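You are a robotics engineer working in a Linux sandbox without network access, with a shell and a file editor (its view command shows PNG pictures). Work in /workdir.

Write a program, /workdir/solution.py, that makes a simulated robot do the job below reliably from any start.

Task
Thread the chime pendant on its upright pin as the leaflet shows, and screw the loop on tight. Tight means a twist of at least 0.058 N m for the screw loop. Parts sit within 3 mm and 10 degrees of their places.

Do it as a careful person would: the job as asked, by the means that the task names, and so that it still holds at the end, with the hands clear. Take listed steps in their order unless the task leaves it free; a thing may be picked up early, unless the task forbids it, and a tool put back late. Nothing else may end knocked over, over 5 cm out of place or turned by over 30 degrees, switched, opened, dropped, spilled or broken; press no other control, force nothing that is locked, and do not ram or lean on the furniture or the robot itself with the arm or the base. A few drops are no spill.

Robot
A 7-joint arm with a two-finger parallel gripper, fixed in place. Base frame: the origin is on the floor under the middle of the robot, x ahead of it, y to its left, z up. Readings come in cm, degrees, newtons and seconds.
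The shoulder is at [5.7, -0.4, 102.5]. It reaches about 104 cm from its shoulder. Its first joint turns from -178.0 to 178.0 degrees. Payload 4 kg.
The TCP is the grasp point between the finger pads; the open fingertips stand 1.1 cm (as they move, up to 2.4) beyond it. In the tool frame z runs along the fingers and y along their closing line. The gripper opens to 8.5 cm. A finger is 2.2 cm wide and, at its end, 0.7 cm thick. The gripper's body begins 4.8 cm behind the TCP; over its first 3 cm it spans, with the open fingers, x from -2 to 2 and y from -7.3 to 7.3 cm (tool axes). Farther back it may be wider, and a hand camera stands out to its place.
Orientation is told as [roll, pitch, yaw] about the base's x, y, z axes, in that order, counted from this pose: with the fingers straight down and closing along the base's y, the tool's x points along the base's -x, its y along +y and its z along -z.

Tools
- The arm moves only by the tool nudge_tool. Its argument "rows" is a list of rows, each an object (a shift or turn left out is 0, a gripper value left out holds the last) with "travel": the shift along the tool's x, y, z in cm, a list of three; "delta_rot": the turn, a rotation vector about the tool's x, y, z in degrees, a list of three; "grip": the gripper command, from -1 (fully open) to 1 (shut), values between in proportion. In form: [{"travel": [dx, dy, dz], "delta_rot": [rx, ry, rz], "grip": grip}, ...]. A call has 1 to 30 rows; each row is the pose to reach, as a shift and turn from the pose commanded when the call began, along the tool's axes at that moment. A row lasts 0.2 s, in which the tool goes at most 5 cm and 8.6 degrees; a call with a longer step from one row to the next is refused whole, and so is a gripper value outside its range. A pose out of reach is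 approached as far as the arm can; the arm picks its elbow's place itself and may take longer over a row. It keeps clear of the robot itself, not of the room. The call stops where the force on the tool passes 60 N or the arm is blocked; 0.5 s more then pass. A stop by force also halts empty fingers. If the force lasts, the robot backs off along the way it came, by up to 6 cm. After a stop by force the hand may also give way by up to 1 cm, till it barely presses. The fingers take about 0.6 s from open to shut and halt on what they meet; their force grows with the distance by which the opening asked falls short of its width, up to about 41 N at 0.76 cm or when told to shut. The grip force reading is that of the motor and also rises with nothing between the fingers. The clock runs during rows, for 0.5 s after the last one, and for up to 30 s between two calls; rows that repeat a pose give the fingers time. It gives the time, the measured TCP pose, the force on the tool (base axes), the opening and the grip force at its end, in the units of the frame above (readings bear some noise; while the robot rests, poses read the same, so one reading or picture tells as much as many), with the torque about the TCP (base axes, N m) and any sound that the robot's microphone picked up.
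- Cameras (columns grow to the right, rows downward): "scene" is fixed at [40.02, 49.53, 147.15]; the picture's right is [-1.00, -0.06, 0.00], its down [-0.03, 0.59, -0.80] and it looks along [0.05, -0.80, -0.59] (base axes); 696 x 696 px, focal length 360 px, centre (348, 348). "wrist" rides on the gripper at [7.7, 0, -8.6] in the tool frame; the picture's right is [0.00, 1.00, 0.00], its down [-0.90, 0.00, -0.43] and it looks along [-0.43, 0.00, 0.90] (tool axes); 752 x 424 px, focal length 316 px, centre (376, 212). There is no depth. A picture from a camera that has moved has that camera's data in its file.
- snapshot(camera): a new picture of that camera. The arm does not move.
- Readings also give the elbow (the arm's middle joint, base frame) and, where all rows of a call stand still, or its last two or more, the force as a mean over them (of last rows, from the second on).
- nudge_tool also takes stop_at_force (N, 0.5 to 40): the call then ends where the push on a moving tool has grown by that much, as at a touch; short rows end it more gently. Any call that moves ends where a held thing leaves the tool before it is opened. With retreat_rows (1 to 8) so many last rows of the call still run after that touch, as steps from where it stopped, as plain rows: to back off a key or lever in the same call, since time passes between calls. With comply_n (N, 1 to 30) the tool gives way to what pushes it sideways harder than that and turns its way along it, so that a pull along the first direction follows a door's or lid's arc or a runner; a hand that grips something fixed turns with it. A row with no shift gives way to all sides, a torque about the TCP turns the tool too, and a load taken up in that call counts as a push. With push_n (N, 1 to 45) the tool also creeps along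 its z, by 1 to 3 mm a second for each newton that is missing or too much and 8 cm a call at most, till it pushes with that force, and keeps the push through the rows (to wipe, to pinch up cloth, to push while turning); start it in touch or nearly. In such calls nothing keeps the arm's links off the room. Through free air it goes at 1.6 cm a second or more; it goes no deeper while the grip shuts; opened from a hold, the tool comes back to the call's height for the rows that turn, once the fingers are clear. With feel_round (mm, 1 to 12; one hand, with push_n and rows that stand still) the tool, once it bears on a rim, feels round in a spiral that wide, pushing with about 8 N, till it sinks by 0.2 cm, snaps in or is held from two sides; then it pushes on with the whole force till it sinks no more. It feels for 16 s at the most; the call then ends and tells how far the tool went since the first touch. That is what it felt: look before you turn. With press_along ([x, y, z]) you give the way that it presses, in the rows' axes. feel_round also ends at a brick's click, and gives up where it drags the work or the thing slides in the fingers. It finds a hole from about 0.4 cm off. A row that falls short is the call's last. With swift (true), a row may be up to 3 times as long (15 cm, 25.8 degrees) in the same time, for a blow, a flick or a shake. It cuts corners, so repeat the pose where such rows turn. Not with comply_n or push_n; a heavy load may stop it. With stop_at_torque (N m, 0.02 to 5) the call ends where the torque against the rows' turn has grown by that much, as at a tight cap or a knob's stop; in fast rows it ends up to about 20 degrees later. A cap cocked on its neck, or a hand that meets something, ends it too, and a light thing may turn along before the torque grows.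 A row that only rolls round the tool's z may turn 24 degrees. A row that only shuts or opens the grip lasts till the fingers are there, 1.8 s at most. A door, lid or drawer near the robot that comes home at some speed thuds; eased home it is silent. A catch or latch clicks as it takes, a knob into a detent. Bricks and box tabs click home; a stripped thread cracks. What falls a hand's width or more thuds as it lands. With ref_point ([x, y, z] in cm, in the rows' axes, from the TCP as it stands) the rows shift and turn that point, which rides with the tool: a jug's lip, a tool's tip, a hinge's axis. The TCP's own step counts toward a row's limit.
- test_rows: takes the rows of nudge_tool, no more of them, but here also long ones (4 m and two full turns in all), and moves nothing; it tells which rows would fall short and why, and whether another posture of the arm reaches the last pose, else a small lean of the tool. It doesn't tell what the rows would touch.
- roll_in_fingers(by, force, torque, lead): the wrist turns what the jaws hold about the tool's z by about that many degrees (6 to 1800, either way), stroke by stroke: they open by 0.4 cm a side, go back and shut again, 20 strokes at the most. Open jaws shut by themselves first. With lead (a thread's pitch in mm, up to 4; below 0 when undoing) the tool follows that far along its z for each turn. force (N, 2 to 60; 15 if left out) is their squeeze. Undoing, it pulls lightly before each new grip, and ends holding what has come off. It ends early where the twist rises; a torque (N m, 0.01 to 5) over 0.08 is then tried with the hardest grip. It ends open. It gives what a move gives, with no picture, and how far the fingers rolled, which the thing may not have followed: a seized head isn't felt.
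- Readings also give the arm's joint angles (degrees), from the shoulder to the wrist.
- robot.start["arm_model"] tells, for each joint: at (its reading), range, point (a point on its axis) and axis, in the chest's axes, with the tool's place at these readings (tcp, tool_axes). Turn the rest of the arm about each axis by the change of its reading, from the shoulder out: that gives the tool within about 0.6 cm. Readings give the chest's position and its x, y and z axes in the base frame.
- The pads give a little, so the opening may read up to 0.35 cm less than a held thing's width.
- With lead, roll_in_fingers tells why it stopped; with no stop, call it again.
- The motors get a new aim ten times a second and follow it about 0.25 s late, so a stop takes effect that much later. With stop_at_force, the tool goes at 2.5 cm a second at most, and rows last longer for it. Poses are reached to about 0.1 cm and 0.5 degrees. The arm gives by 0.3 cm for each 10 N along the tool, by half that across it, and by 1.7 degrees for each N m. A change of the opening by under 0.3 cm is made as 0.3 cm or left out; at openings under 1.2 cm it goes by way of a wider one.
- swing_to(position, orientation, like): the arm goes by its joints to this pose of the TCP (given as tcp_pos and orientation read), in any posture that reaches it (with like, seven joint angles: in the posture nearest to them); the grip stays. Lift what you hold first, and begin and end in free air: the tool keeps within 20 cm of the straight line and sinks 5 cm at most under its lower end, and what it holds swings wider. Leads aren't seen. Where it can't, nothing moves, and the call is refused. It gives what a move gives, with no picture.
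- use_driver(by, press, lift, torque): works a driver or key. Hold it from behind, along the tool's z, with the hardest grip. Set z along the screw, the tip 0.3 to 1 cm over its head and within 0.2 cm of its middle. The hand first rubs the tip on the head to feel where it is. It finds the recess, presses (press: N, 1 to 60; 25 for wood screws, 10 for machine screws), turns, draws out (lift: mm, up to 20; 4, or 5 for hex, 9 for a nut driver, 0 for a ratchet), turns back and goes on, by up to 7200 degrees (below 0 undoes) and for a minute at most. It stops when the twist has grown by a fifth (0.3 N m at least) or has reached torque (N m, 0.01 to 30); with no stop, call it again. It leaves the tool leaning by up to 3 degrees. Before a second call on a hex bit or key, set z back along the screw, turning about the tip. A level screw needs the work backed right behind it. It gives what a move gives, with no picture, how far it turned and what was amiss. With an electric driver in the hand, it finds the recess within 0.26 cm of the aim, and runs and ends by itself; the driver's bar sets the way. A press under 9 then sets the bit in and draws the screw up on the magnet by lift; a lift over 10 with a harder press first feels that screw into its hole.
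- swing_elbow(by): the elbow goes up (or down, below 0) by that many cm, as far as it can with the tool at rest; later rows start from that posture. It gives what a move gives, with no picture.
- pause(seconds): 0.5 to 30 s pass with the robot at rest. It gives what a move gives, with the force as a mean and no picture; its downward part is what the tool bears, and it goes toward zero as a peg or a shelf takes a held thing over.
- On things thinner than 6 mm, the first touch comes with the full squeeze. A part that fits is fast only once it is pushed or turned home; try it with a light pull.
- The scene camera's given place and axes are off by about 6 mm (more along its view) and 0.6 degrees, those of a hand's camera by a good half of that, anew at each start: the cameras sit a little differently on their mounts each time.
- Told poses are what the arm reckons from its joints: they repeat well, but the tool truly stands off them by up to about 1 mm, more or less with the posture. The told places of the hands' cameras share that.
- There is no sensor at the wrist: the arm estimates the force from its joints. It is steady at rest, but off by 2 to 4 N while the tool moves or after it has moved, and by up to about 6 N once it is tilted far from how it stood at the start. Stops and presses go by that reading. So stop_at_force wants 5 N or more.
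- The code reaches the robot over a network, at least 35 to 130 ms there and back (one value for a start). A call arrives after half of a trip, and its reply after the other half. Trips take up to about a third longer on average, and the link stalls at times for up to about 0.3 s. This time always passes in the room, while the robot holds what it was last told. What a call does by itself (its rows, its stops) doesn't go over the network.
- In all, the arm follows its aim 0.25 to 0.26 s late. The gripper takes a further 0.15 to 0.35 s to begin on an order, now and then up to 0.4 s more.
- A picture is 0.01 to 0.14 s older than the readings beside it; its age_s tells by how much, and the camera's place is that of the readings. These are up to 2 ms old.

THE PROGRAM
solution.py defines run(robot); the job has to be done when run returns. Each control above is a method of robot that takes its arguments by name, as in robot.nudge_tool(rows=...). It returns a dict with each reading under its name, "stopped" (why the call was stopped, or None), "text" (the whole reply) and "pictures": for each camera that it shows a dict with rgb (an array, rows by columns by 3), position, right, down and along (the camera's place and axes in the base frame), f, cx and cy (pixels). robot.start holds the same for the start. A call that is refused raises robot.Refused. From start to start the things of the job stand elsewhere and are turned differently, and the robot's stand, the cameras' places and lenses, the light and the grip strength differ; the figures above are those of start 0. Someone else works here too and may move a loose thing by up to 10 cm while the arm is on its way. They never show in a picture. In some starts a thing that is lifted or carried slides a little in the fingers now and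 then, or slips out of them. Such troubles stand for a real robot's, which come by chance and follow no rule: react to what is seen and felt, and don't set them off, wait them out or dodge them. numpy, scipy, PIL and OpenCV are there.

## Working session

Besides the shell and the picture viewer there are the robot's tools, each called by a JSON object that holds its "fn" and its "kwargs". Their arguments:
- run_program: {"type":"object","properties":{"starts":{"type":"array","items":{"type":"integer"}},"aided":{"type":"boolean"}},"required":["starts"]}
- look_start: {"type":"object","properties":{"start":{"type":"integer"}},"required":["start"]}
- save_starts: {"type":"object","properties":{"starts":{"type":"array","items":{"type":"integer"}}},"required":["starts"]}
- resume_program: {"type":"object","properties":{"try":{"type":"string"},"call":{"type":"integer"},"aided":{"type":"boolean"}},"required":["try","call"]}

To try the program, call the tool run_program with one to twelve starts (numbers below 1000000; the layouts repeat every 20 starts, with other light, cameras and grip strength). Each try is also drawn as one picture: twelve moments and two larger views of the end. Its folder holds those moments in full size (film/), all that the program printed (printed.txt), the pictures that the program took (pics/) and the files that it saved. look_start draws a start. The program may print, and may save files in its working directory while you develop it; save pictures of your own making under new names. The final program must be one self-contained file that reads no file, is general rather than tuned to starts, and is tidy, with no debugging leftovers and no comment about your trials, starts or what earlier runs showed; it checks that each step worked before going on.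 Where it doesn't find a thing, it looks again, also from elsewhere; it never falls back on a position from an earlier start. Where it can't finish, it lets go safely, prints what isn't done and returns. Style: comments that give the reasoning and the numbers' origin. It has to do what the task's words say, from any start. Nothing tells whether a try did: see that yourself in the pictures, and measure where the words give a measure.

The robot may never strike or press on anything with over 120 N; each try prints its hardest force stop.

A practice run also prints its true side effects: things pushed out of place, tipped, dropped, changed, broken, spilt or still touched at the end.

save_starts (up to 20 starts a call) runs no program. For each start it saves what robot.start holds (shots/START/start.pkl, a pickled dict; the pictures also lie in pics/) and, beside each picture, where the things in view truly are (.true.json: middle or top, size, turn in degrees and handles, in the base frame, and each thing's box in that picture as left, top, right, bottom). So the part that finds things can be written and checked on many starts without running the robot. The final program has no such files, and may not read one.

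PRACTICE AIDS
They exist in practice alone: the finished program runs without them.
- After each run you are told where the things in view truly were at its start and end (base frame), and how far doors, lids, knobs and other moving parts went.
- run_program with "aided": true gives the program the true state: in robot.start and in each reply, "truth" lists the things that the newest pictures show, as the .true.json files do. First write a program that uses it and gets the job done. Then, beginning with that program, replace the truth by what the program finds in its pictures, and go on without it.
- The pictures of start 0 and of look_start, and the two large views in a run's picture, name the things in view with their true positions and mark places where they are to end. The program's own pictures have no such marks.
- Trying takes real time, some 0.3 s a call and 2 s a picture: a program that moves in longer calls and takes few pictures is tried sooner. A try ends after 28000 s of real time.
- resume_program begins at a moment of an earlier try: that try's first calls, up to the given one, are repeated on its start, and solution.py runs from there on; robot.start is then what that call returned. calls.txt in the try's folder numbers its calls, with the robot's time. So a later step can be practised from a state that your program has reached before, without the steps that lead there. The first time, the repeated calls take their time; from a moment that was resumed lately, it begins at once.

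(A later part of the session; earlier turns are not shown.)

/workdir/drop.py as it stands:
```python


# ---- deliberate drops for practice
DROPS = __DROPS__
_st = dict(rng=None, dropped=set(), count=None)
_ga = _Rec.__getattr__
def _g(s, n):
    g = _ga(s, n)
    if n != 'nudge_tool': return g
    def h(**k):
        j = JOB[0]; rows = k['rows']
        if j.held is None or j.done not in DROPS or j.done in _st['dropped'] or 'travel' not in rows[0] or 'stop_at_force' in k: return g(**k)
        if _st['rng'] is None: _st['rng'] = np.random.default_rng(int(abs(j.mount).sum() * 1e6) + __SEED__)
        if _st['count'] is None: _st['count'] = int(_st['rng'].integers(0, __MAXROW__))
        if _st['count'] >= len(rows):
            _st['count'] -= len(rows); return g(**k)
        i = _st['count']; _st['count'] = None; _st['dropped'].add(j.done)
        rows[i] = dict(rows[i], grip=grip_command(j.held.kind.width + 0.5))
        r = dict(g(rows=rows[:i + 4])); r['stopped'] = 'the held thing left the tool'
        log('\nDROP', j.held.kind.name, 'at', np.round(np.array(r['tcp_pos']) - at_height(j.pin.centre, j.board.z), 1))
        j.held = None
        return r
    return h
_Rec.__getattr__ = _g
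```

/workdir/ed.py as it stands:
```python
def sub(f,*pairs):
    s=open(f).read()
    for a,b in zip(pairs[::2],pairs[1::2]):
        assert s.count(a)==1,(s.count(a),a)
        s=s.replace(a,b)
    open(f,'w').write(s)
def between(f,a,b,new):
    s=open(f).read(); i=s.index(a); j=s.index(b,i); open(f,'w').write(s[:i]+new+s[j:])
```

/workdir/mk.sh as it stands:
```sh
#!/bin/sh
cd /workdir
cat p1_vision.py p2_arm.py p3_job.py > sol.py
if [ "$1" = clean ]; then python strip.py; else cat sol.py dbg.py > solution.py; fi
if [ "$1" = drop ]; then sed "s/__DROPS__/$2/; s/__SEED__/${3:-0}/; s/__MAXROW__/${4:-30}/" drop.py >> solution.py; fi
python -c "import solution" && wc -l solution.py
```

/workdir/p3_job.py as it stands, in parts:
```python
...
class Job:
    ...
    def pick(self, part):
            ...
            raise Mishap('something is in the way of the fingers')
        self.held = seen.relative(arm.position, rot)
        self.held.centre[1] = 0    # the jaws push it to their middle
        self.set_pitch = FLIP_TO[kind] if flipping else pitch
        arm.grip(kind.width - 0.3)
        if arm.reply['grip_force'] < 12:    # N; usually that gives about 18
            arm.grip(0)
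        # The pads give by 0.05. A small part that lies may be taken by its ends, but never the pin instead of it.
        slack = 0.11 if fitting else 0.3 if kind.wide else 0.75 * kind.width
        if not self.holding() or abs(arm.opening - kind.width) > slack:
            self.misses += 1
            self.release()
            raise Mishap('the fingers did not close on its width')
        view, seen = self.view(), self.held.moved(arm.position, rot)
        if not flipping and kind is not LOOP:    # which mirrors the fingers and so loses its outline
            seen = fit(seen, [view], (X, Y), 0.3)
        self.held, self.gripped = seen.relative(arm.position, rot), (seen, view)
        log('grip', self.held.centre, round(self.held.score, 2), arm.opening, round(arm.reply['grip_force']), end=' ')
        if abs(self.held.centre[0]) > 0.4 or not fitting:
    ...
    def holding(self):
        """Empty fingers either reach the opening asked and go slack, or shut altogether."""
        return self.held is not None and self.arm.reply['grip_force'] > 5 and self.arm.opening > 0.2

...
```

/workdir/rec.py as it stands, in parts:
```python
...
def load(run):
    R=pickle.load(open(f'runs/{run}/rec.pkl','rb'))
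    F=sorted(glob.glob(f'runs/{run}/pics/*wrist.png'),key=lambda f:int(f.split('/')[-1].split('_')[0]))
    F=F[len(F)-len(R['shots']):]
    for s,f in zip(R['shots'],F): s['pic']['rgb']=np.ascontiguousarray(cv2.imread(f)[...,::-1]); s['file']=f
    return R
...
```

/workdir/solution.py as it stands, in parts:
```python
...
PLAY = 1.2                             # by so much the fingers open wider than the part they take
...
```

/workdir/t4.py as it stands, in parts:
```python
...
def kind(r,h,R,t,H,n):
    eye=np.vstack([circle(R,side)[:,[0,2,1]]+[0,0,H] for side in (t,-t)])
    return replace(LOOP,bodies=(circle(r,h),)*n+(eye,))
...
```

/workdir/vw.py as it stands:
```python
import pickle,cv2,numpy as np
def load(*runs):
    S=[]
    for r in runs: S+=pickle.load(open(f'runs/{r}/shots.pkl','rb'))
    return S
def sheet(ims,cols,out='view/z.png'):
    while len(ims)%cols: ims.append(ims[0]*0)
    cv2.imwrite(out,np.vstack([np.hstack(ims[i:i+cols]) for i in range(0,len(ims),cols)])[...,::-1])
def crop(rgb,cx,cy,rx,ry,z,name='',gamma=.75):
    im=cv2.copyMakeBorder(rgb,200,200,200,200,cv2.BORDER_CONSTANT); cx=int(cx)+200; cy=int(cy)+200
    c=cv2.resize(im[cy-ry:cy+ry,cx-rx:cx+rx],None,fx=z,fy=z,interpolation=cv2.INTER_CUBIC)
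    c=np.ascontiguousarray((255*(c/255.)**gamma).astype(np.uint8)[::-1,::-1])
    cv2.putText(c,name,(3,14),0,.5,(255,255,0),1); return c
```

```bash
cd /workdir && cat > u39.py <<'E'
from rec import *
import sys
R=load(sys.argv[1]); rng=eval(sys.argv[2])
for i,(n,w,k,r) in enumerate(R['calls'],1):
    if any(a<=i<=b for a,b in rng) and n!='test_rows':
        t=[t for t in r.get('truth') or [] if 'loop' in t['name']]
        print(i,n[:5],w[:26],r.get('tcp_pos'),r.get('orientation'),r.get('width'),r.get('grip_force'),r.get('force'),r.get('sound') or '',t and (t[0]['centre'],t[0]['tilt']))
E
python u39.py 055_start138 "[(75,82),(123,130),(158,167)]"
```

```text
75 snaps picture<view<pick<add<run3 None None None None None  ([55.1, -11.1, 91.8], 90)
76 nudge move<_m<travel<pick<add<ru [54.39, -10.93, 96.31] [0.1, 16.8, 167.2] 2.45 0.0 [-1.3, -0.5, 0.9]  ([55.1, -11.1, 91.8], 90)
77 nudge move<_m<feel<_f<pick<add<r [55.06, -11.04, 93.86] [0.2, 16.8, 167.2] 2.45 0.0 [-0.9, -0.3, 1.7]  ([55.1, -11.1, 91.8], 90)
78 nudge grip<pick<add<run3 [55.1, -11.07, 93.89] [0.2, 16.9, 167.2] 2.36 38.1 [-0.9, -0.6, 1.3]  ([55.1, -11.2, 91.9], 90)
79 nudge grip<release<pick<add<run3 [55.1, -11.07, 93.9] [0.2, 16.9, 167.2] 2.99 0.1 [-0.8, -0.2, 1.3]  ([55.1, -11.2, 91.8], 90)
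80 nudge move<_m<travel<withdraw<re [53.97, -10.78, 97.71] [0.2, 16.9, 167.2] 2.99 0.0 [-0.1, -0.3, -0.2]  ([55.1, -11.2, 91.8], 90)
82 nudge move<_m<rise<withdraw<rele [53.91, -10.79, 106.29] [0.2, 16.9, 167.2] 2.99 0.0 [-0.4, -0.2, 1.6]  ([55.1, -11.2, 91.8], 90)
123 nudge move<_m<travel<pick<add<ru [54.43, -13.19, 96.24] [0.1, 17.1, -102.7] 2.45 0.0 [-1.9, -0.6, 1.6]  ([55.1, -11.2, 91.8], 90)
124 nudge move<_m<feel<_f<pick<add<r [54.63, -12.43, 93.81] [0.0, 17.1, -102.8] 2.48 1.1 [-2.4, -1.4, 2.7]  ([55.1, -11.2, 91.8], 90)
125 nudge grip<pick<add<run3 [54.7, -12.54, 93.87] [0.1, 17.1, -102.8] 1.09 3.8 [0.1, -1.6, 2.6]  ([55.0, -11.1, 91.9], 89)
126 nudge grip<pick<add<run3 [54.71, -12.59, 93.9] [0.4, 17.0, -102.9] 0.32 33.3 [0.9, -2.1, 2.3]  ([55.2, -10.9, 91.9], 88)
127 nudge grip<release<pick<add<run3 [54.65, -12.5, 93.86] [0.3, 16.9, -102.9] 1.89 0.1 [-0.7, -1.1, 1.8]  ([55.2, -10.9, 91.8], 90)
128 nudge move<_m<travel<withdraw<re [54.36, -13.62, 97.65] [0.2, 16.9, -102.9] 1.89 0.1 [-0.9, -0.1, 0.4]  ([55.2, -10.9, 91.8], 90)
130 nudge move<_m<rise<withdraw<rele [54.39, -13.58, 106.27] [0.2, 17.0, -102.8] 1.89 0.2 [-0.5, -0.1, 1.2]  ([55.2, -10.9, 91.8], 90)
158 nudge move<_m<travel<pick<add<ru [54.71, -9.96, 96.19] [0.0, 16.9, 158.4] 2.48 0.0 [-1.1, -0.6, 1.2]  ([55.2, -10.9, 91.8], 90)
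159 nudge move<_m<feel<_f<pick<add<r [55.17, -10.22, 94.69] [0.1, 16.9, 158.4] 2.48 0.1 [-0.6, -0.7, 0.8]  ([57.6, -11.5, 91.8], 90)
160 nudge move<_m<feel<_f<pick<add<r [55.03, -10.03, 94.94] [-0.4, 17.2, 158.3] 2.48 0.1 [0.0, -0.6, 0.8]  ([57.6, -11.5, 91.8], 90)
161 nudge move<_m<feel<_f<pick<add<r [55.38, -10.21, 93.79] [0.0, 16.9, 158.4] 2.48 0.1 [-0.4, -0.7, 4.2]  ([57.6, -11.5, 91.8], 90)
162 nudge grip<pick<add<run3 [55.4, -10.19, 93.83] [-0.1, 17.0, 158.4] 0.92 0.1 [-0.6, -0.9, 4.3]  ([57.6, -11.6, 91.8], 90)
163 nudge grip<pick<add<run3 [55.37, -10.2, 93.79] [0.0, 16.9, 158.3] 0.0 19.1 [-1.5, -1.0, 3.5]  ([57.9, -11.8, 91.8], 90)
164 nudge grip<release<pick<add<run3 [55.34, -10.3, 93.8] [0.0, 16.9, 158.3] 1.89 0.1 [-2.5, -1.9, 3.9]  ([57.8, -11.8, 91.8], 90)
165 nudge move<_m<travel<withdraw<re [54.38, -9.78, 97.54] [0.0, 17.0, 158.4] 1.89 0.1 [0.3, -0.5, 1.3]  ([57.8, -11.8, 91.8], 90)
167 nudge move<_m<rise<withdraw<rele [54.27, -9.8, 106.26] [-0.1, 16.9, 158.4] 1.89 0.1 [-0.1, -0.1, 1.2]  ([57.8, -11.8, 91.8], 90)
```

```bash
cd /workdir && python - <<'E'
from ed import *
sub('p3_job.py',
"""        slack = 0.11 if fitting else 0.3 if kind.wide else 0.75 * kind.width
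        if not self.holding() or abs(arm.opening - kind.width) > slack:
""","""        less, more = (0.11, 0.11) if fitting else (0.3, 0.3) if kind.wide else (0.75 * kind.width, PLAY - 0.1)
        if not self.holding() or not -less < arm.opening - kind.width < more:
""")
E
./mk.sh clean; awk 'length>120' solution.py; grep -n "log(" solution.py; python -m pyflakes solution.py 2>&1 | head; cp solution.py final_b.py
```

```text
1430 solution.py
401:    dark = cv2.morphologyEx(np.log(view.rgb[..., :2].sum(2) + 20), cv2.MORPH_BLACKHAT,
python3.13: No module named pyflakes
```

{"fn": "run_program", "kwargs": {"starts": [140,141,142,143,144,145,146,147,148,149]}}

```text
start 140: the program ran to its end; ended at 726 s after 387 calls; force stops 0; side effects: none; picture: runs/056_start140/film.png
truly, at the start (base frame, cm): carnelian bead middle [50.0, 3.0, 92.3], turned -90.0 degrees; pierced dome middle [59.5, 5.0, 92.6], turned -90.0 degrees; chime ball middle [50.0, 13.5, 92.6], turned -90.0 degrees; gilt band middle [59.5, 13.5, 92.3], turned -90.0 degrees; pierced dome middle [59.5, -15.0, 92.6], turned -90.0 degrees; fluted spacer middle [50.0, -18.2, 92.1], turned -90.0 degrees; turquoise bead middle [55.9, -23.5, 92.4], turned -90.0 degrees; lapis bead middle [50.0, 8.2, 92.3], turned -90.0 degrees; fluted spacer middle [50.0, -23.5, 92.1], turned -90.0 degrees; carnelian bead middle [61.7, -23.5, 92.3], turned -90.0 degrees; screw loop middle [49.3, -5.0, 93.0], turned -90.0 degrees; pendant pin middle [55.5, -5.0, 96.8], turned -90.0 degrees; bead board middle [55.5, -5.0, 91.4], turned -90.0 degrees
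truly, at the end (base frame, cm): carnelian bead middle [55.5, -5.1, 93.6], turned -31.0 degrees; fluted spacer middle [55.5, -5.1, 94.3], turned -16.0 degrees; pierced dome middle [55.5, -5.0, 95.3], turned -31.0 degrees; chime ball middle [55.5, -5.0, 95.7], turned -41.0 degrees; gilt band middle [55.6, -5.1, 96.2], turned -41.0 degrees; pierced dome middle [55.6, -5.1, 97.0], turned -11.0 degrees; fluted spacer middle [55.5, -5.1, 98.0], turned -2.0 degrees; turquoise bead middle [55.5, -5.1, 98.8], turned -6.0 degrees; lapis bead middle [55.5, -5.0, 99.7], turned -46.0 degrees; fluted spacer middle [55.5, -5.0, 100.4], turned -7.0 degrees; carnelian bead middle [55.5, -5.1, 101.1], turned -17.0 degrees; screw loop middle [55.5, -5.0, 102.7], turned 126.0 degrees; bead board middle [55.5, -5.0, 91.4], turned -90.0 degrees; pendant leaflet middle [75.3, -3.1, 102.0], turned -89.0 degrees; medium doming die middle [76.0, 22.0, 92.6], turned -90.0 degrees; hand file middle [83.0, -37.5, 91.1], turned -86.0 degrees
truly, parts that move: gas knob turns from 0 (shut) to 90 (open) degrees: 0 at the start, 0 to 0 on the way, 0 at the end; sweeps drawer slides from 0 (shut) to 260 (open) mm: 0 at the start, 0 to 0 on the way, 0 at the end
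The pendant is threaded and its loop is tight.

start 141: the program ran to its end; ended at 699 s after 394 calls; force stops 0; side effects: none; picture: runs/056_start141/film.png
truly, at the start (base frame, cm): carnelian bead middle [50.0, 8.0, 92.3], turned -90.0 degrees; fluted spacer middle [50.0, -8.0, 92.1], turned -90.0 degrees; pierced dome middle [59.5, 10.0, 92.6], turned -90.0 degrees; chime ball middle [50.0, 18.5, 92.6], turned -90.0 degrees; gilt band middle [59.5, 18.5, 92.3], turned -90.0 degrees; pierced dome middle [59.5, -10.0, 92.6], turned -90.0 degrees; fluted spacer middle [50.0, -13.2, 92.1], turned -90.0 degrees; turquoise bead middle [55.9, -18.5, 92.4], turned -90.0 degrees; lapis bead middle [50.0, 13.2, 92.3], turned -90.0 degrees; fluted spacer middle [50.0, -18.5, 92.1], turned -90.0 degrees; carnelian bead middle [61.7, -18.5, 92.3], turned -90.0 degrees; screw loop middle [49.3, 0.0, 93.0], turned -90.0 degrees; pendant pin middle [55.5, 0.0, 96.8], turned -90.0 degrees; bead board middle [55.5, 0.0, 91.4], turned -90.0 degrees; pendant leaflet middle [74.5, 0.8, 102.0], turned -90.0 degrees
truly, at the end (base frame, cm): fluted spacer middle [55.5, 0.0, 94.3], turned -9.0 degrees; pierced dome middle [55.5, 0.0, 95.3], turned -31.0 degrees; chime ball middle [55.5, 0.0, 95.7], turned -31.0 degrees; gilt band middle [55.6, -0.1, 96.2], turned -39.0 degrees; pierced dome middle [55.6, 0.0, 97.0], turned -9.0 degrees; fluted spacer middle [55.5, -0.1, 98.0], turned -5.0 degrees; turquoise bead middle [55.5, -0.1, 98.8], turned -8.0 degrees; lapis bead middle [55.5, -0.1, 99.7], turned -40.0 degrees; fluted spacer middle [55.5, -0.1, 100.4], turned -3.0 degrees; carnelian bead middle [55.5, -0.1, 101.1], turned -8.0 degrees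; screw loop middle [55.5, 0.0, 102.7], turned 138.0 degrees; bead board middle [55.5, 0.0, 91.4], turned -90.0 degrees; pendant leaflet middle [74.5, 0.8, 102.0], turned -90.0 degrees; medium doming die middle [76.0, 27.0, 92.6], turned -90.0 degrees; hand file middle [83.0, -32.5, 91.1], turned -86.0 degrees; parts dish middle [75.5, -33.0, 90.9], turned -90.0 degrees
truly, parts that move: gas knob turns from 0 (shut) to 90 (open) degrees: 0 at the start, 0 to 0 on the way, 0 at the end; sweeps drawer slides from 0 (shut) to 260 (open) mm: 0 at the start, 0 to 0 on the way, 0 at the end
The pendant is threaded and its loop is tight.

start 142: the program ran to its end; ended at 684 s after 392 calls; force stops 0; side effects: none; picture: runs/056_start142/film.png
truly, at the start (base frame, cm): carnelian bead middle [55.0, 8.0, 92.3], turned -90.0 degrees; pierced dome middle [64.5, 10.0, 92.6], turned -90.0 degrees; chime ball middle [55.0, 18.5, 92.6], turned -90.0 degrees; gilt band middle [64.5, 18.5, 92.3], turned -90.0 degrees; pierced dome middle [64.5, -10.0, 92.6], turned -90.0 degrees; turquoise bead middle [60.9, -18.5, 92.4], turned -90.0 degrees; lapis bead middle [55.0, 13.2, 92.3], turned -90.0 degrees; fluted spacer middle [55.0, -18.5, 92.1], turned -90.0 degrees; carnelian bead middle [66.7, -18.5, 92.3], turned -90.0 degrees; screw loop middle [54.3, 0.0, 93.0], turned -90.0 degrees; pendant pin middle [60.5, 0.0, 96.8], turned -90.0 degrees; bead board middle [60.5, 0.0, 91.4], turned -90.0 degrees
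truly, at the end (base frame, cm): fluted spacer middle [60.6, 0.0, 94.3], turned -10.0 degrees; pierced dome middle [60.6, 0.0, 95.3], turned -30.0 degrees; chime ball middle [60.5, 0.0, 95.7], turned -37.0 degrees; gilt band middle [60.6, 0.0, 96.2], turned -38.0 degrees; pierced dome middle [60.6, 0.0, 97.0], turned -11.0 degrees; fluted spacer middle [60.6, 0.0, 98.0], turned -11.0 degrees; turquoise bead middle [60.6, 0.0, 98.8], turned -6.0 degrees; lapis bead middle [60.5, 0.0, 99.7], turned -42.0 degrees; fluted spacer middle [60.5, 0.0, 100.4], turned -8.0 degrees; carnelian bead middle [60.5, 0.0, 101.1], turned -19.0 degrees; screw loop middle [60.5, 0.0, 102.7], turned 117.0 degrees; bead board middle [60.5, 0.0, 91.4], turned -90.0 degrees; pendant leaflet middle [79.5, 1.4, 102.0], turned -90.0 degrees; medium doming die middle [81.0, 27.0, 92.6], turned -90.0 degrees; hand file middle [88.0, -32.5, 91.1], turned -86.0 degrees; parts dish middle [80.5, -33.0, 90.9], turned -90.0 degrees
The pendant is threaded and its loop is tight.

start 143: the program ran to its end; ended at 713 s after 396 calls; force stops 0; side effects: none; picture: runs/056_start143/film.png
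truly, at the start (base frame, cm): carnelian bead middle [60.0, 13.0, 92.3], turned -90.0 degrees; pierced dome middle [69.5, 15.0, 92.6], turned -90.0 degrees; chime ball middle [60.0, 23.5, 92.6], turned -90.0 degrees; gilt band middle [69.5, 23.5, 92.3], turned -90.0 degrees; pierced dome middle [69.5, -5.0, 92.6], turned -90.0 degrees; turquoise bead middle [65.9, -13.5, 92.4], turned -90.0 degrees; lapis bead middle [60.0, 18.2, 92.3], turned -90.0 degrees; fluted spacer middle [60.0, -13.5, 92.1], turned -90.0 degrees; carnelian bead middle [71.7, -13.5, 92.3], turned -90.0 degrees; screw loop middle [59.3, 5.0, 93.0], turned -90.0 degrees; pendant pin middle [65.5, 5.0, 96.8], turned -90.0 degrees; bead board middle [65.5, 5.0, 91.4], turned -90.0 degrees
truly, at the end (base frame, cm): fluted spacer middle [65.5, 5.0, 94.3], turned -7.0 degrees; pierced dome middle [65.6, 5.0, 95.3], turned -31.0 degrees; chime ball middle [65.6, 5.0, 95.7], turned -31.0 degrees; gilt band middle [65.6, 5.0, 96.2], turned -35.0 degrees; pierced dome middle [65.6, 5.0, 97.0], turned -10.0 degrees; fluted spacer middle [65.6, 5.0, 98.0], turned -6.0 degrees; turquoise bead middle [65.5, 5.0, 98.8], turned -7.0 degrees; lapis bead middle [65.6, 5.0, 99.7], turned -39.0 degrees; fluted spacer middle [65.6, 5.0, 100.4], turned -14.0 degrees; carnelian bead middle [65.6, 5.0, 101.1], turned -18.0 degrees; screw loop middle [65.6, 5.0, 102.7], turned 115.0 degrees; bead board middle [65.5, 5.0, 91.4], turned -90.0 degrees; pendant leaflet middle [84.5, 5.8, 102.0], turned -90.0 degrees; medium doming die middle [86.0, 32.0, 92.6], turned -90.0 degrees; hand file middle [93.0, -27.5, 91.1], turned -86.0 degrees; parts dish middle [85.5, -28.0, 90.9], turned -90.0 degrees
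The pendant is threaded and its loop is tight.

start 144: the program ran to its end; ended at 719 s after 391 calls; force stops 0; side effects: none; picture: runs/056_start144/film.png
truly, at the start (base frame, cm): carnelian bead middle [45.0, 13.0, 92.3], turned -90.0 degrees; fluted spacer middle [45.0, -3.0, 92.1], turned -90.0 degrees; pierced dome middle [54.5, 15.0, 92.6], turned -90.0 degrees; chime ball middle [45.0, 23.5, 92.6], turned -90.0 degrees; gilt band middle [54.5, 23.5, 92.3], turned -90.0 degrees; pierced dome middle [54.5, -5.0, 92.6], turned -90.0 degrees; fluted spacer middle [45.0, -8.2, 92.1], turned -90.0 degrees; turquoise bead middle [50.9, -13.5, 92.4], turned -90.0 degrees; lapis bead middle [45.0, 18.2, 92.3], turned -90.0 degrees; fluted spacer middle [45.0, -13.5, 92.1], turned -90.0 degrees; carnelian bead middle [56.7, -13.5, 92.3], turned -90.0 degrees; screw loop middle [44.3, 5.0, 93.0], turned -90.0 degrees; pendant pin middle [50.5, 5.0, 96.8], turned -90.0 degrees; bead board middle [50.5, 5.0, 91.4], turned -90.0 degrees; pendant leaflet middle [69.5, 5.8, 102.0], turned -90.0 degrees
truly, at the end (base frame, cm): fluted spacer middle [50.5, 4.9, 94.3], turned -6.0 degrees; pierced dome middle [50.5, 5.0, 95.3], turned -32.0 degrees; chime ball middle [50.6, 5.0, 95.7], turned -57.0 degrees; gilt band middle [50.6, 5.1, 96.2], turned -40.0 degrees; pierced dome middle [50.6, 5.0, 97.0], turned -9.0 degrees; fluted spacer middle [50.5, 5.0, 98.0], turned -4.0 degrees; turquoise bead middle [50.6, 5.0, 98.8], turned -4.0 degrees; lapis bead middle [50.6, 5.0, 99.7], turned -47.0 degrees; fluted spacer middle [50.6, 5.0, 100.4], turned -5.0 degrees; carnelian bead middle [50.6, 5.0, 101.1], turned -13.0 degrees; screw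 loop middle [50.5, 5.0, 102.7], turned 55.0 degrees; bead board middle [50.5, 5.0, 91.4], turned -90.0 degrees; pendant leaflet middle [69.5, 5.8, 102.0], turned -90.0 degrees; binding wire spool middle [71.0, -17.5, 92.5], turned -90.0 degrees; medium doming die middle [71.0, 32.0, 92.6], turned -90.0 degrees; hand file middle [78.0, -27.5, 91.1], turned -86.0 degrees
truly, parts that move: gas knob turns from 0 (shut) to 90 (open) degrees: 0 at the start, 0 to 0 on the way, 0 at the end; sweeps drawer slides from 0 (shut) to 260 (open) mm: 0 at the start, 0 to 0 on the way, 0 at the end
The pendant is threaded and its loop is tight.

start 145: the program ran to its end; ended at 728 s after 395 calls; force stops 0; side effects: none; picture: runs/056_start145/film.png
truly, at the start (base frame, cm): carnelian bead middle [50.0, 13.0, 92.3], turned -90.0 degrees; fluted spacer middle [50.0, -3.0, 92.1], turned -90.0 degrees; pierced dome middle [59.5, 15.0, 92.6], turned -90.0 degrees; chime ball middle [50.0, 23.5, 92.6], turned -90.0 degrees; gilt band middle [59.5, 23.5, 92.3], turned -90.0 degrees; pierced dome middle [59.5, -5.0, 92.6], turned -90.0 degrees; fluted spacer middle [50.0, -8.2, 92.1], turned -90.0 degrees; turquoise bead middle [55.9, -13.5, 92.4], turned -90.0 degrees; lapis bead middle [50.0, 18.2, 92.3], turned -90.0 degrees; fluted spacer middle [50.0, -13.5, 92.1], turned -90.0 degrees; carnelian bead middle [61.7, -13.5, 92.3], turned -90.0 degrees; screw loop middle [49.3, 5.0, 93.0], turned -90.0 degrees; pendant pin middle [55.5, 5.0, 96.8], turned -90.0 degrees; bead board middle [55.5, 5.0, 91.4], turned -90.0 degrees
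truly, at the end (base frame, cm): fluted spacer middle [55.5, 5.0, 98.0], turned -7.0 degrees; pierced dome middle [55.5, 5.0, 95.3], turned -32.0 degrees; chime ball middle [55.5, 5.0, 95.7], turned -50.0 degrees; gilt band middle [55.5, 5.0, 96.2], turned -39.0 degrees; pierced dome middle [55.5, 5.0, 97.0], turned -8.0 degrees; fluted spacer middle [55.5, 4.9, 94.3], turned -4.0 degrees; turquoise bead middle [55.5, 5.0, 98.8], turned -5.0 degrees; lapis bead middle [55.5, 5.0, 99.7], turned -42.0 degrees; fluted spacer middle [55.5, 5.0, 100.4], turned -9.0 degrees; carnelian bead middle [55.5, 5.0, 101.1], turned -16.0 degrees; screw loop middle [55.5, 5.0, 102.7], turned 54.0 degrees; bead board middle [55.5, 5.0, 91.4], turned -90.0 degrees; pendant leaflet middle [74.5, 5.8, 102.0], turned -90.0 degrees; binding wire spool middle [76.0, -17.5, 92.5], turned -90.0 degrees; medium doming die middle [76.0, 32.0, 92.6], turned -90.0 degrees; silver ring middle [74.3, -26.3, 90.6], turned -90.0 degrees
The pendant is threaded and its loop is tight.

start 146: the program ran to its end; ended at 757 s after 426 calls; force stops 0; side effects: none; picture: runs/056_start146/film.png
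truly, at the start (base frame, cm): carnelian bead middle [50.0, 3.0, 92.3], turned -90.0 degrees; fluted spacer middle [50.0, -13.0, 92.1], turned -90.0 degrees; pierced dome middle [59.5, 5.0, 92.6], turned -90.0 degrees; chime ball middle [50.0, 13.5, 92.6], turned -90.0 degrees; gilt band middle [59.5, 13.5, 92.3], turned -90.0 degrees; pierced dome middle [59.5, -15.0, 92.6], turned -90.0 degrees; fluted spacer middle [50.0, -18.2, 92.1], turned -90.0 degrees; turquoise bead middle [55.9, -23.5, 92.4], turned -90.0 degrees; lapis bead middle [50.0, 8.2, 92.3], turned -90.0 degrees; fluted spacer middle [50.0, -23.5, 92.1], turned -90.0 degrees; carnelian bead middle [61.7, -23.5, 92.3], turned -90.0 degrees; pendant pin middle [55.5, -5.0, 96.8], turned -90.0 degrees; bead board middle [55.5, -5.0, 91.4], turned -90.0 degrees
truly, at the end (base frame, cm): fluted spacer middle [55.5, -5.0, 100.4], turned -26.0 degrees; pierced dome middle [55.6, -5.0, 95.3], turned -22.0 degrees; chime ball middle [55.5, -5.0, 95.7], turned -39.0 degrees; gilt band middle [55.6, -5.0, 96.2], turned -41.0 degrees; pierced dome middle [55.6, -5.0, 97.0], turned -13.0 degrees; fluted spacer middle [55.5, -5.0, 98.0], turned -4.0 degrees; turquoise bead middle [55.5, -5.0, 98.8], turned -6.0 degrees; lapis bead middle [55.5, -5.0, 99.7], turned -49.0 degrees; fluted spacer middle [55.5, -5.1, 94.3], turned -1.0 degrees; carnelian bead middle [55.5, -5.0, 101.1], turned -15.0 degrees; screw loop middle [55.5, -5.0, 102.7], turned 96.0 degrees; bead board middle [55.5, -5.0, 91.4], turned -90.0 degrees; pendant leaflet middle [74.5, -4.2, 102.0], turned -90.0 degrees; medium doming die middle [76.0, 22.0, 92.6], turned -90.0 degrees; chain-nose pliers handle middle [93.6, 0.5, 90.4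], turned to 0.0 degrees (shut 0.0, open 28.0); parts dish middle [75.5, -38.0, 90.9], turned -90.0 degrees
truly, parts that move: chain-nose pliers handle turns from 0 (shut) to 28 (open) degrees: 0 at the start, 0 to 0 on the way, 0 at the end
Step 3, pierced dome (cup): it moved in the fingers.
The pendant is threaded and its loop is tight.

start 147: the program ran to its end; ended at 718 s after 395 calls; force stops 0; side effects: none; picture: runs/056_start147/film.png
truly, at the start (base frame, cm): carnelian bead middle [45.0, -2.0, 92.3], turned -90.0 degrees; fluted spacer middle [45.0, -18.0, 92.1], turned -90.0 degrees; pierced dome middle [54.5, 0.0, 92.6], turned -90.0 degrees; chime ball middle [45.0, 8.5, 92.6], turned -90.0 degrees; gilt band middle [54.5, 8.5, 92.3], turned -90.0 degrees; pierced dome middle [54.5, -20.0, 92.6], turned -90.0 degrees; fluted spacer middle [45.0, -23.2, 92.1], turned -90.0 degrees; turquoise bead middle [50.9, -28.5, 92.4], turned -90.0 degrees; lapis bead middle [45.0, 3.2, 92.3], turned -90.0 degrees; fluted spacer middle [45.0, -28.5, 92.1], turned -90.0 degrees; carnelian bead middle [56.7, -28.5, 92.3], turned -90.0 degrees; screw loop middle [44.3, -10.0, 93.0], turned -90.0 degrees; pendant pin middle [50.5, -10.0, 96.8], turned -90.0 degrees; bead board middle [50.5, -10.0, 91.4], turned -90.0 degrees; pendant leaflet middle [69.5, -9.2, 102.0], turned -90.0 degrees; binding wire spool middle [71.0, -32.5, 92.5], turned -90.0 degrees
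truly, at the end (base frame, cm): carnelian bead middle [50.5, -10.1, 93.6], turned -25.0 degrees; fluted spacer middle [50.5, -10.0, 94.3], turned -3.0 degrees; pierced dome middle [50.5, -10.0, 95.3], turned -34.0 degrees; chime ball middle [50.5, -10.0, 95.7], turned -45.0 degrees; gilt band middle [50.5, -9.9, 96.2], turned -43.0 degrees; pierced dome middle [50.5, -10.0, 97.0], turned -9.0 degrees; fluted spacer middle [50.5, -10.0, 98.0], turned -5.0 degrees; turquoise bead middle [50.5, -10.0, 98.8], turned -5.0 degrees; lapis bead middle [50.5, -10.0, 99.7], turned -47.0 degrees; fluted spacer middle [50.5, -10.0, 100.4], turned -6.0 degrees; carnelian bead middle [50.5, -10.0, 101.1], turned -16.0 degrees; screw loop middle [50.5, -10.0, 102.7], turned 99.0 degrees; bead board middle [50.5, -10.0, 91.4], turned -90.0 degrees; pendant leaflet middle [69.5, -9.2, 102.0], turned -90.0 degrees; medium doming die middle [71.0, 17.0, 92.6], turned -90.0 degrees; chain-nose pliers handle middle [88.6, -4.5, 90.4], turned to 0.0 degrees (shut 0.0, open 28.0)
truly, parts that move: chain-nose pliers handle turns from 0 (shut) to 28 (open) degrees: 0 at the start, 0 to 0 on the way, 0 at the end
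The pendant is threaded and its loop is tight.

start 148: the program ran to its end; ended at 759 s after 419 calls; force stops 0; side effects: none; picture: runs/056_start148/film.png
truly, at the start (base frame, cm): carnelian bead middle [45.0, 3.0, 92.3], turned -90.0 degrees; fluted spacer middle [45.0, -13.0, 92.1], turned -90.0 degrees; pierced dome middle [54.5, 5.0, 92.6], turned -90.0 degrees; chime ball middle [45.0, 13.5, 92.6], turned -90.0 degrees; gilt band middle [54.5, 13.5, 92.3], turned -90.0 degrees; pierced dome middle [54.5, -15.0, 92.6], turned -90.0 degrees; fluted spacer middle [45.0, -18.2, 92.1], turned -90.0 degrees; turquoise bead middle [50.9, -23.5, 92.4], turned -90.0 degrees; lapis bead middle [45.0, 8.2, 92.3], turned -90.0 degrees; fluted spacer middle [45.0, -23.5, 92.1], turned -90.0 degrees; carnelian bead middle [56.7, -23.5, 92.3], turned -90.0 degrees; screw loop middle [44.3, -5.0, 93.0], turned -90.0 degrees; pendant pin middle [50.5, -5.0, 96.8], turned -90.0 degrees; bead board middle [50.5, -5.0, 91.4], turned -90.0 degrees; pendant leaflet middle [69.5, -4.2, 102.0], turned -90.0 degrees
truly, at the end (base frame, cm): carnelian bead middle [50.5, -5.0, 93.6], turned -35.0 degrees; fluted spacer middle [50.5, -5.0, 94.3], turned -12.0 degrees; pierced dome middle [50.5, -5.0, 95.3], turned -33.0 degrees; chime ball middle [50.5, -5.0, 95.7], turned -33.0 degrees; gilt band middle [50.5, -5.1, 96.2], turned -43.0 degrees; pierced dome middle [50.5, -5.0, 97.0], turned -11.0 degrees; fluted spacer middle [50.5, -5.0, 98.0], turned 3.0 degrees; turquoise bead middle [50.5, -5.0, 98.8], turned -1.0 degrees; lapis bead middle [50.5, -5.0, 99.7], turned -48.0 degrees; fluted spacer middle [50.5, -5.0, 100.4], turned -5.0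 degrees; carnelian bead middle [50.5, -5.0, 101.1], turned -15.0 degrees; screw loop middle [50.5, -5.0, 102.7], turned 117.0 degrees; bead board middle [50.5, -5.0, 91.4], turned -90.0 degrees; pendant leaflet middle [69.5, -4.2, 102.0], turned -90.0 degrees; binding wire spool middle [71.0, -27.5, 92.5], turned -90.0 degrees; medium doming die middle [71.0, 22.0, 92.6], turned -90.0 degrees
truly, parts that move: spark button slides from 0 (shut) to 5 (open) mm: -0 at the start, -0 to -0 on the way, -0 at the end; gas knob turns from 0 (shut) to 90 (open) degrees: 0 at the start, 0 to 0 on the way, 0 at the end; sweeps drawer slides from 0 (shut) to 260 (open) mm: 0 at the start, 0 to 0 on the way, 0 at the end
The pendant is threaded and its loop is tight.

start 149: the program ran to its end; ended at 757 s after 434 calls; force stops 0; side effects: none; picture: runs/056_start149/film.png
truly, at the start (base frame, cm): carnelian bead middle [55.0, -2.0, 92.3], turned -90.0 degrees; fluted spacer middle [55.0, -18.0, 92.1], turned -90.0 degrees; pierced dome middle [64.5, 0.0, 92.6], turned -90.0 degrees; chime ball middle [55.0, 8.5, 92.6], turned -90.0 degrees; gilt band middle [64.5, 8.5, 92.3], turned -90.0 degrees; pierced dome middle [64.5, -20.0, 92.6], turned -90.0 degrees; fluted spacer middle [55.0, -23.2, 92.1], turned -90.0 degrees; turquoise bead middle [60.9, -28.5, 92.4], turned -90.0 degrees; lapis bead middle [55.0, 3.2, 92.3], turned -90.0 degrees; fluted spacer middle [55.0, -28.5, 92.1], turned -90.0 degrees; carnelian bead middle [66.7, -28.5, 92.3], turned -90.0 degrees; screw loop middle [54.3, -10.0, 93.0], turned -90.0 degrees; pendant pin middle [60.5, -10.0, 96.8], turned -90.0 degrees; bead board middle [60.5, -10.0, 91.4],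 turned -90.0 degrees
truly, at the end (base frame, cm): carnelian bead middle [60.5, -10.0, 93.6], turned -21.0 degrees; pierced dome middle [60.4, -10.0, 95.3], turned -32.0 degrees; chime ball middle [60.5, -10.0, 95.7], turned -47.0 degrees; gilt band middle [60.4, -10.0, 96.2], turned -39.0 degrees; pierced dome middle [60.4, -10.0, 97.0], turned -16.0 degrees; fluted spacer middle [60.4, -10.0, 98.0], turned 0.0 degrees; turquoise bead middle [60.4, -10.0, 98.8], turned -4.0 degrees; lapis bead middle [60.5, -10.0, 99.7], turned -43.0 degrees; fluted spacer middle [60.5, -10.0, 100.4], turned -13.0 degrees; carnelian bead middle [60.5, -10.0, 101.1], turned -19.0 degrees; screw loop middle [60.5, -10.0, 102.7], turned 23.0 degrees; bead board middle [60.5, -10.0, 91.4], turned -90.0 degrees; pendant leaflet middle [79.5, -9.2, 102.0], turned -90.0 degrees; binding wire spool middle [81.0, -32.5, 92.5], turned -90.0 degrees; medium doming die middle [81.0, 17.0, 92.6], turned -90.0 degrees; silver ring middle [81.7, -41.3, 90.6], turned -90.0 degrees
truly, parts that move: spark button slides from 0 (shut) to 5 (open) mm: -0 at the start, -0 to -0 on the way, -0 at the end; gas knob turns from 0 (shut) to 90 (open) degrees: 0 at the start, 0 to 0 on the way, 0 at the end
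The pendant is threaded and its loop is tight.
```

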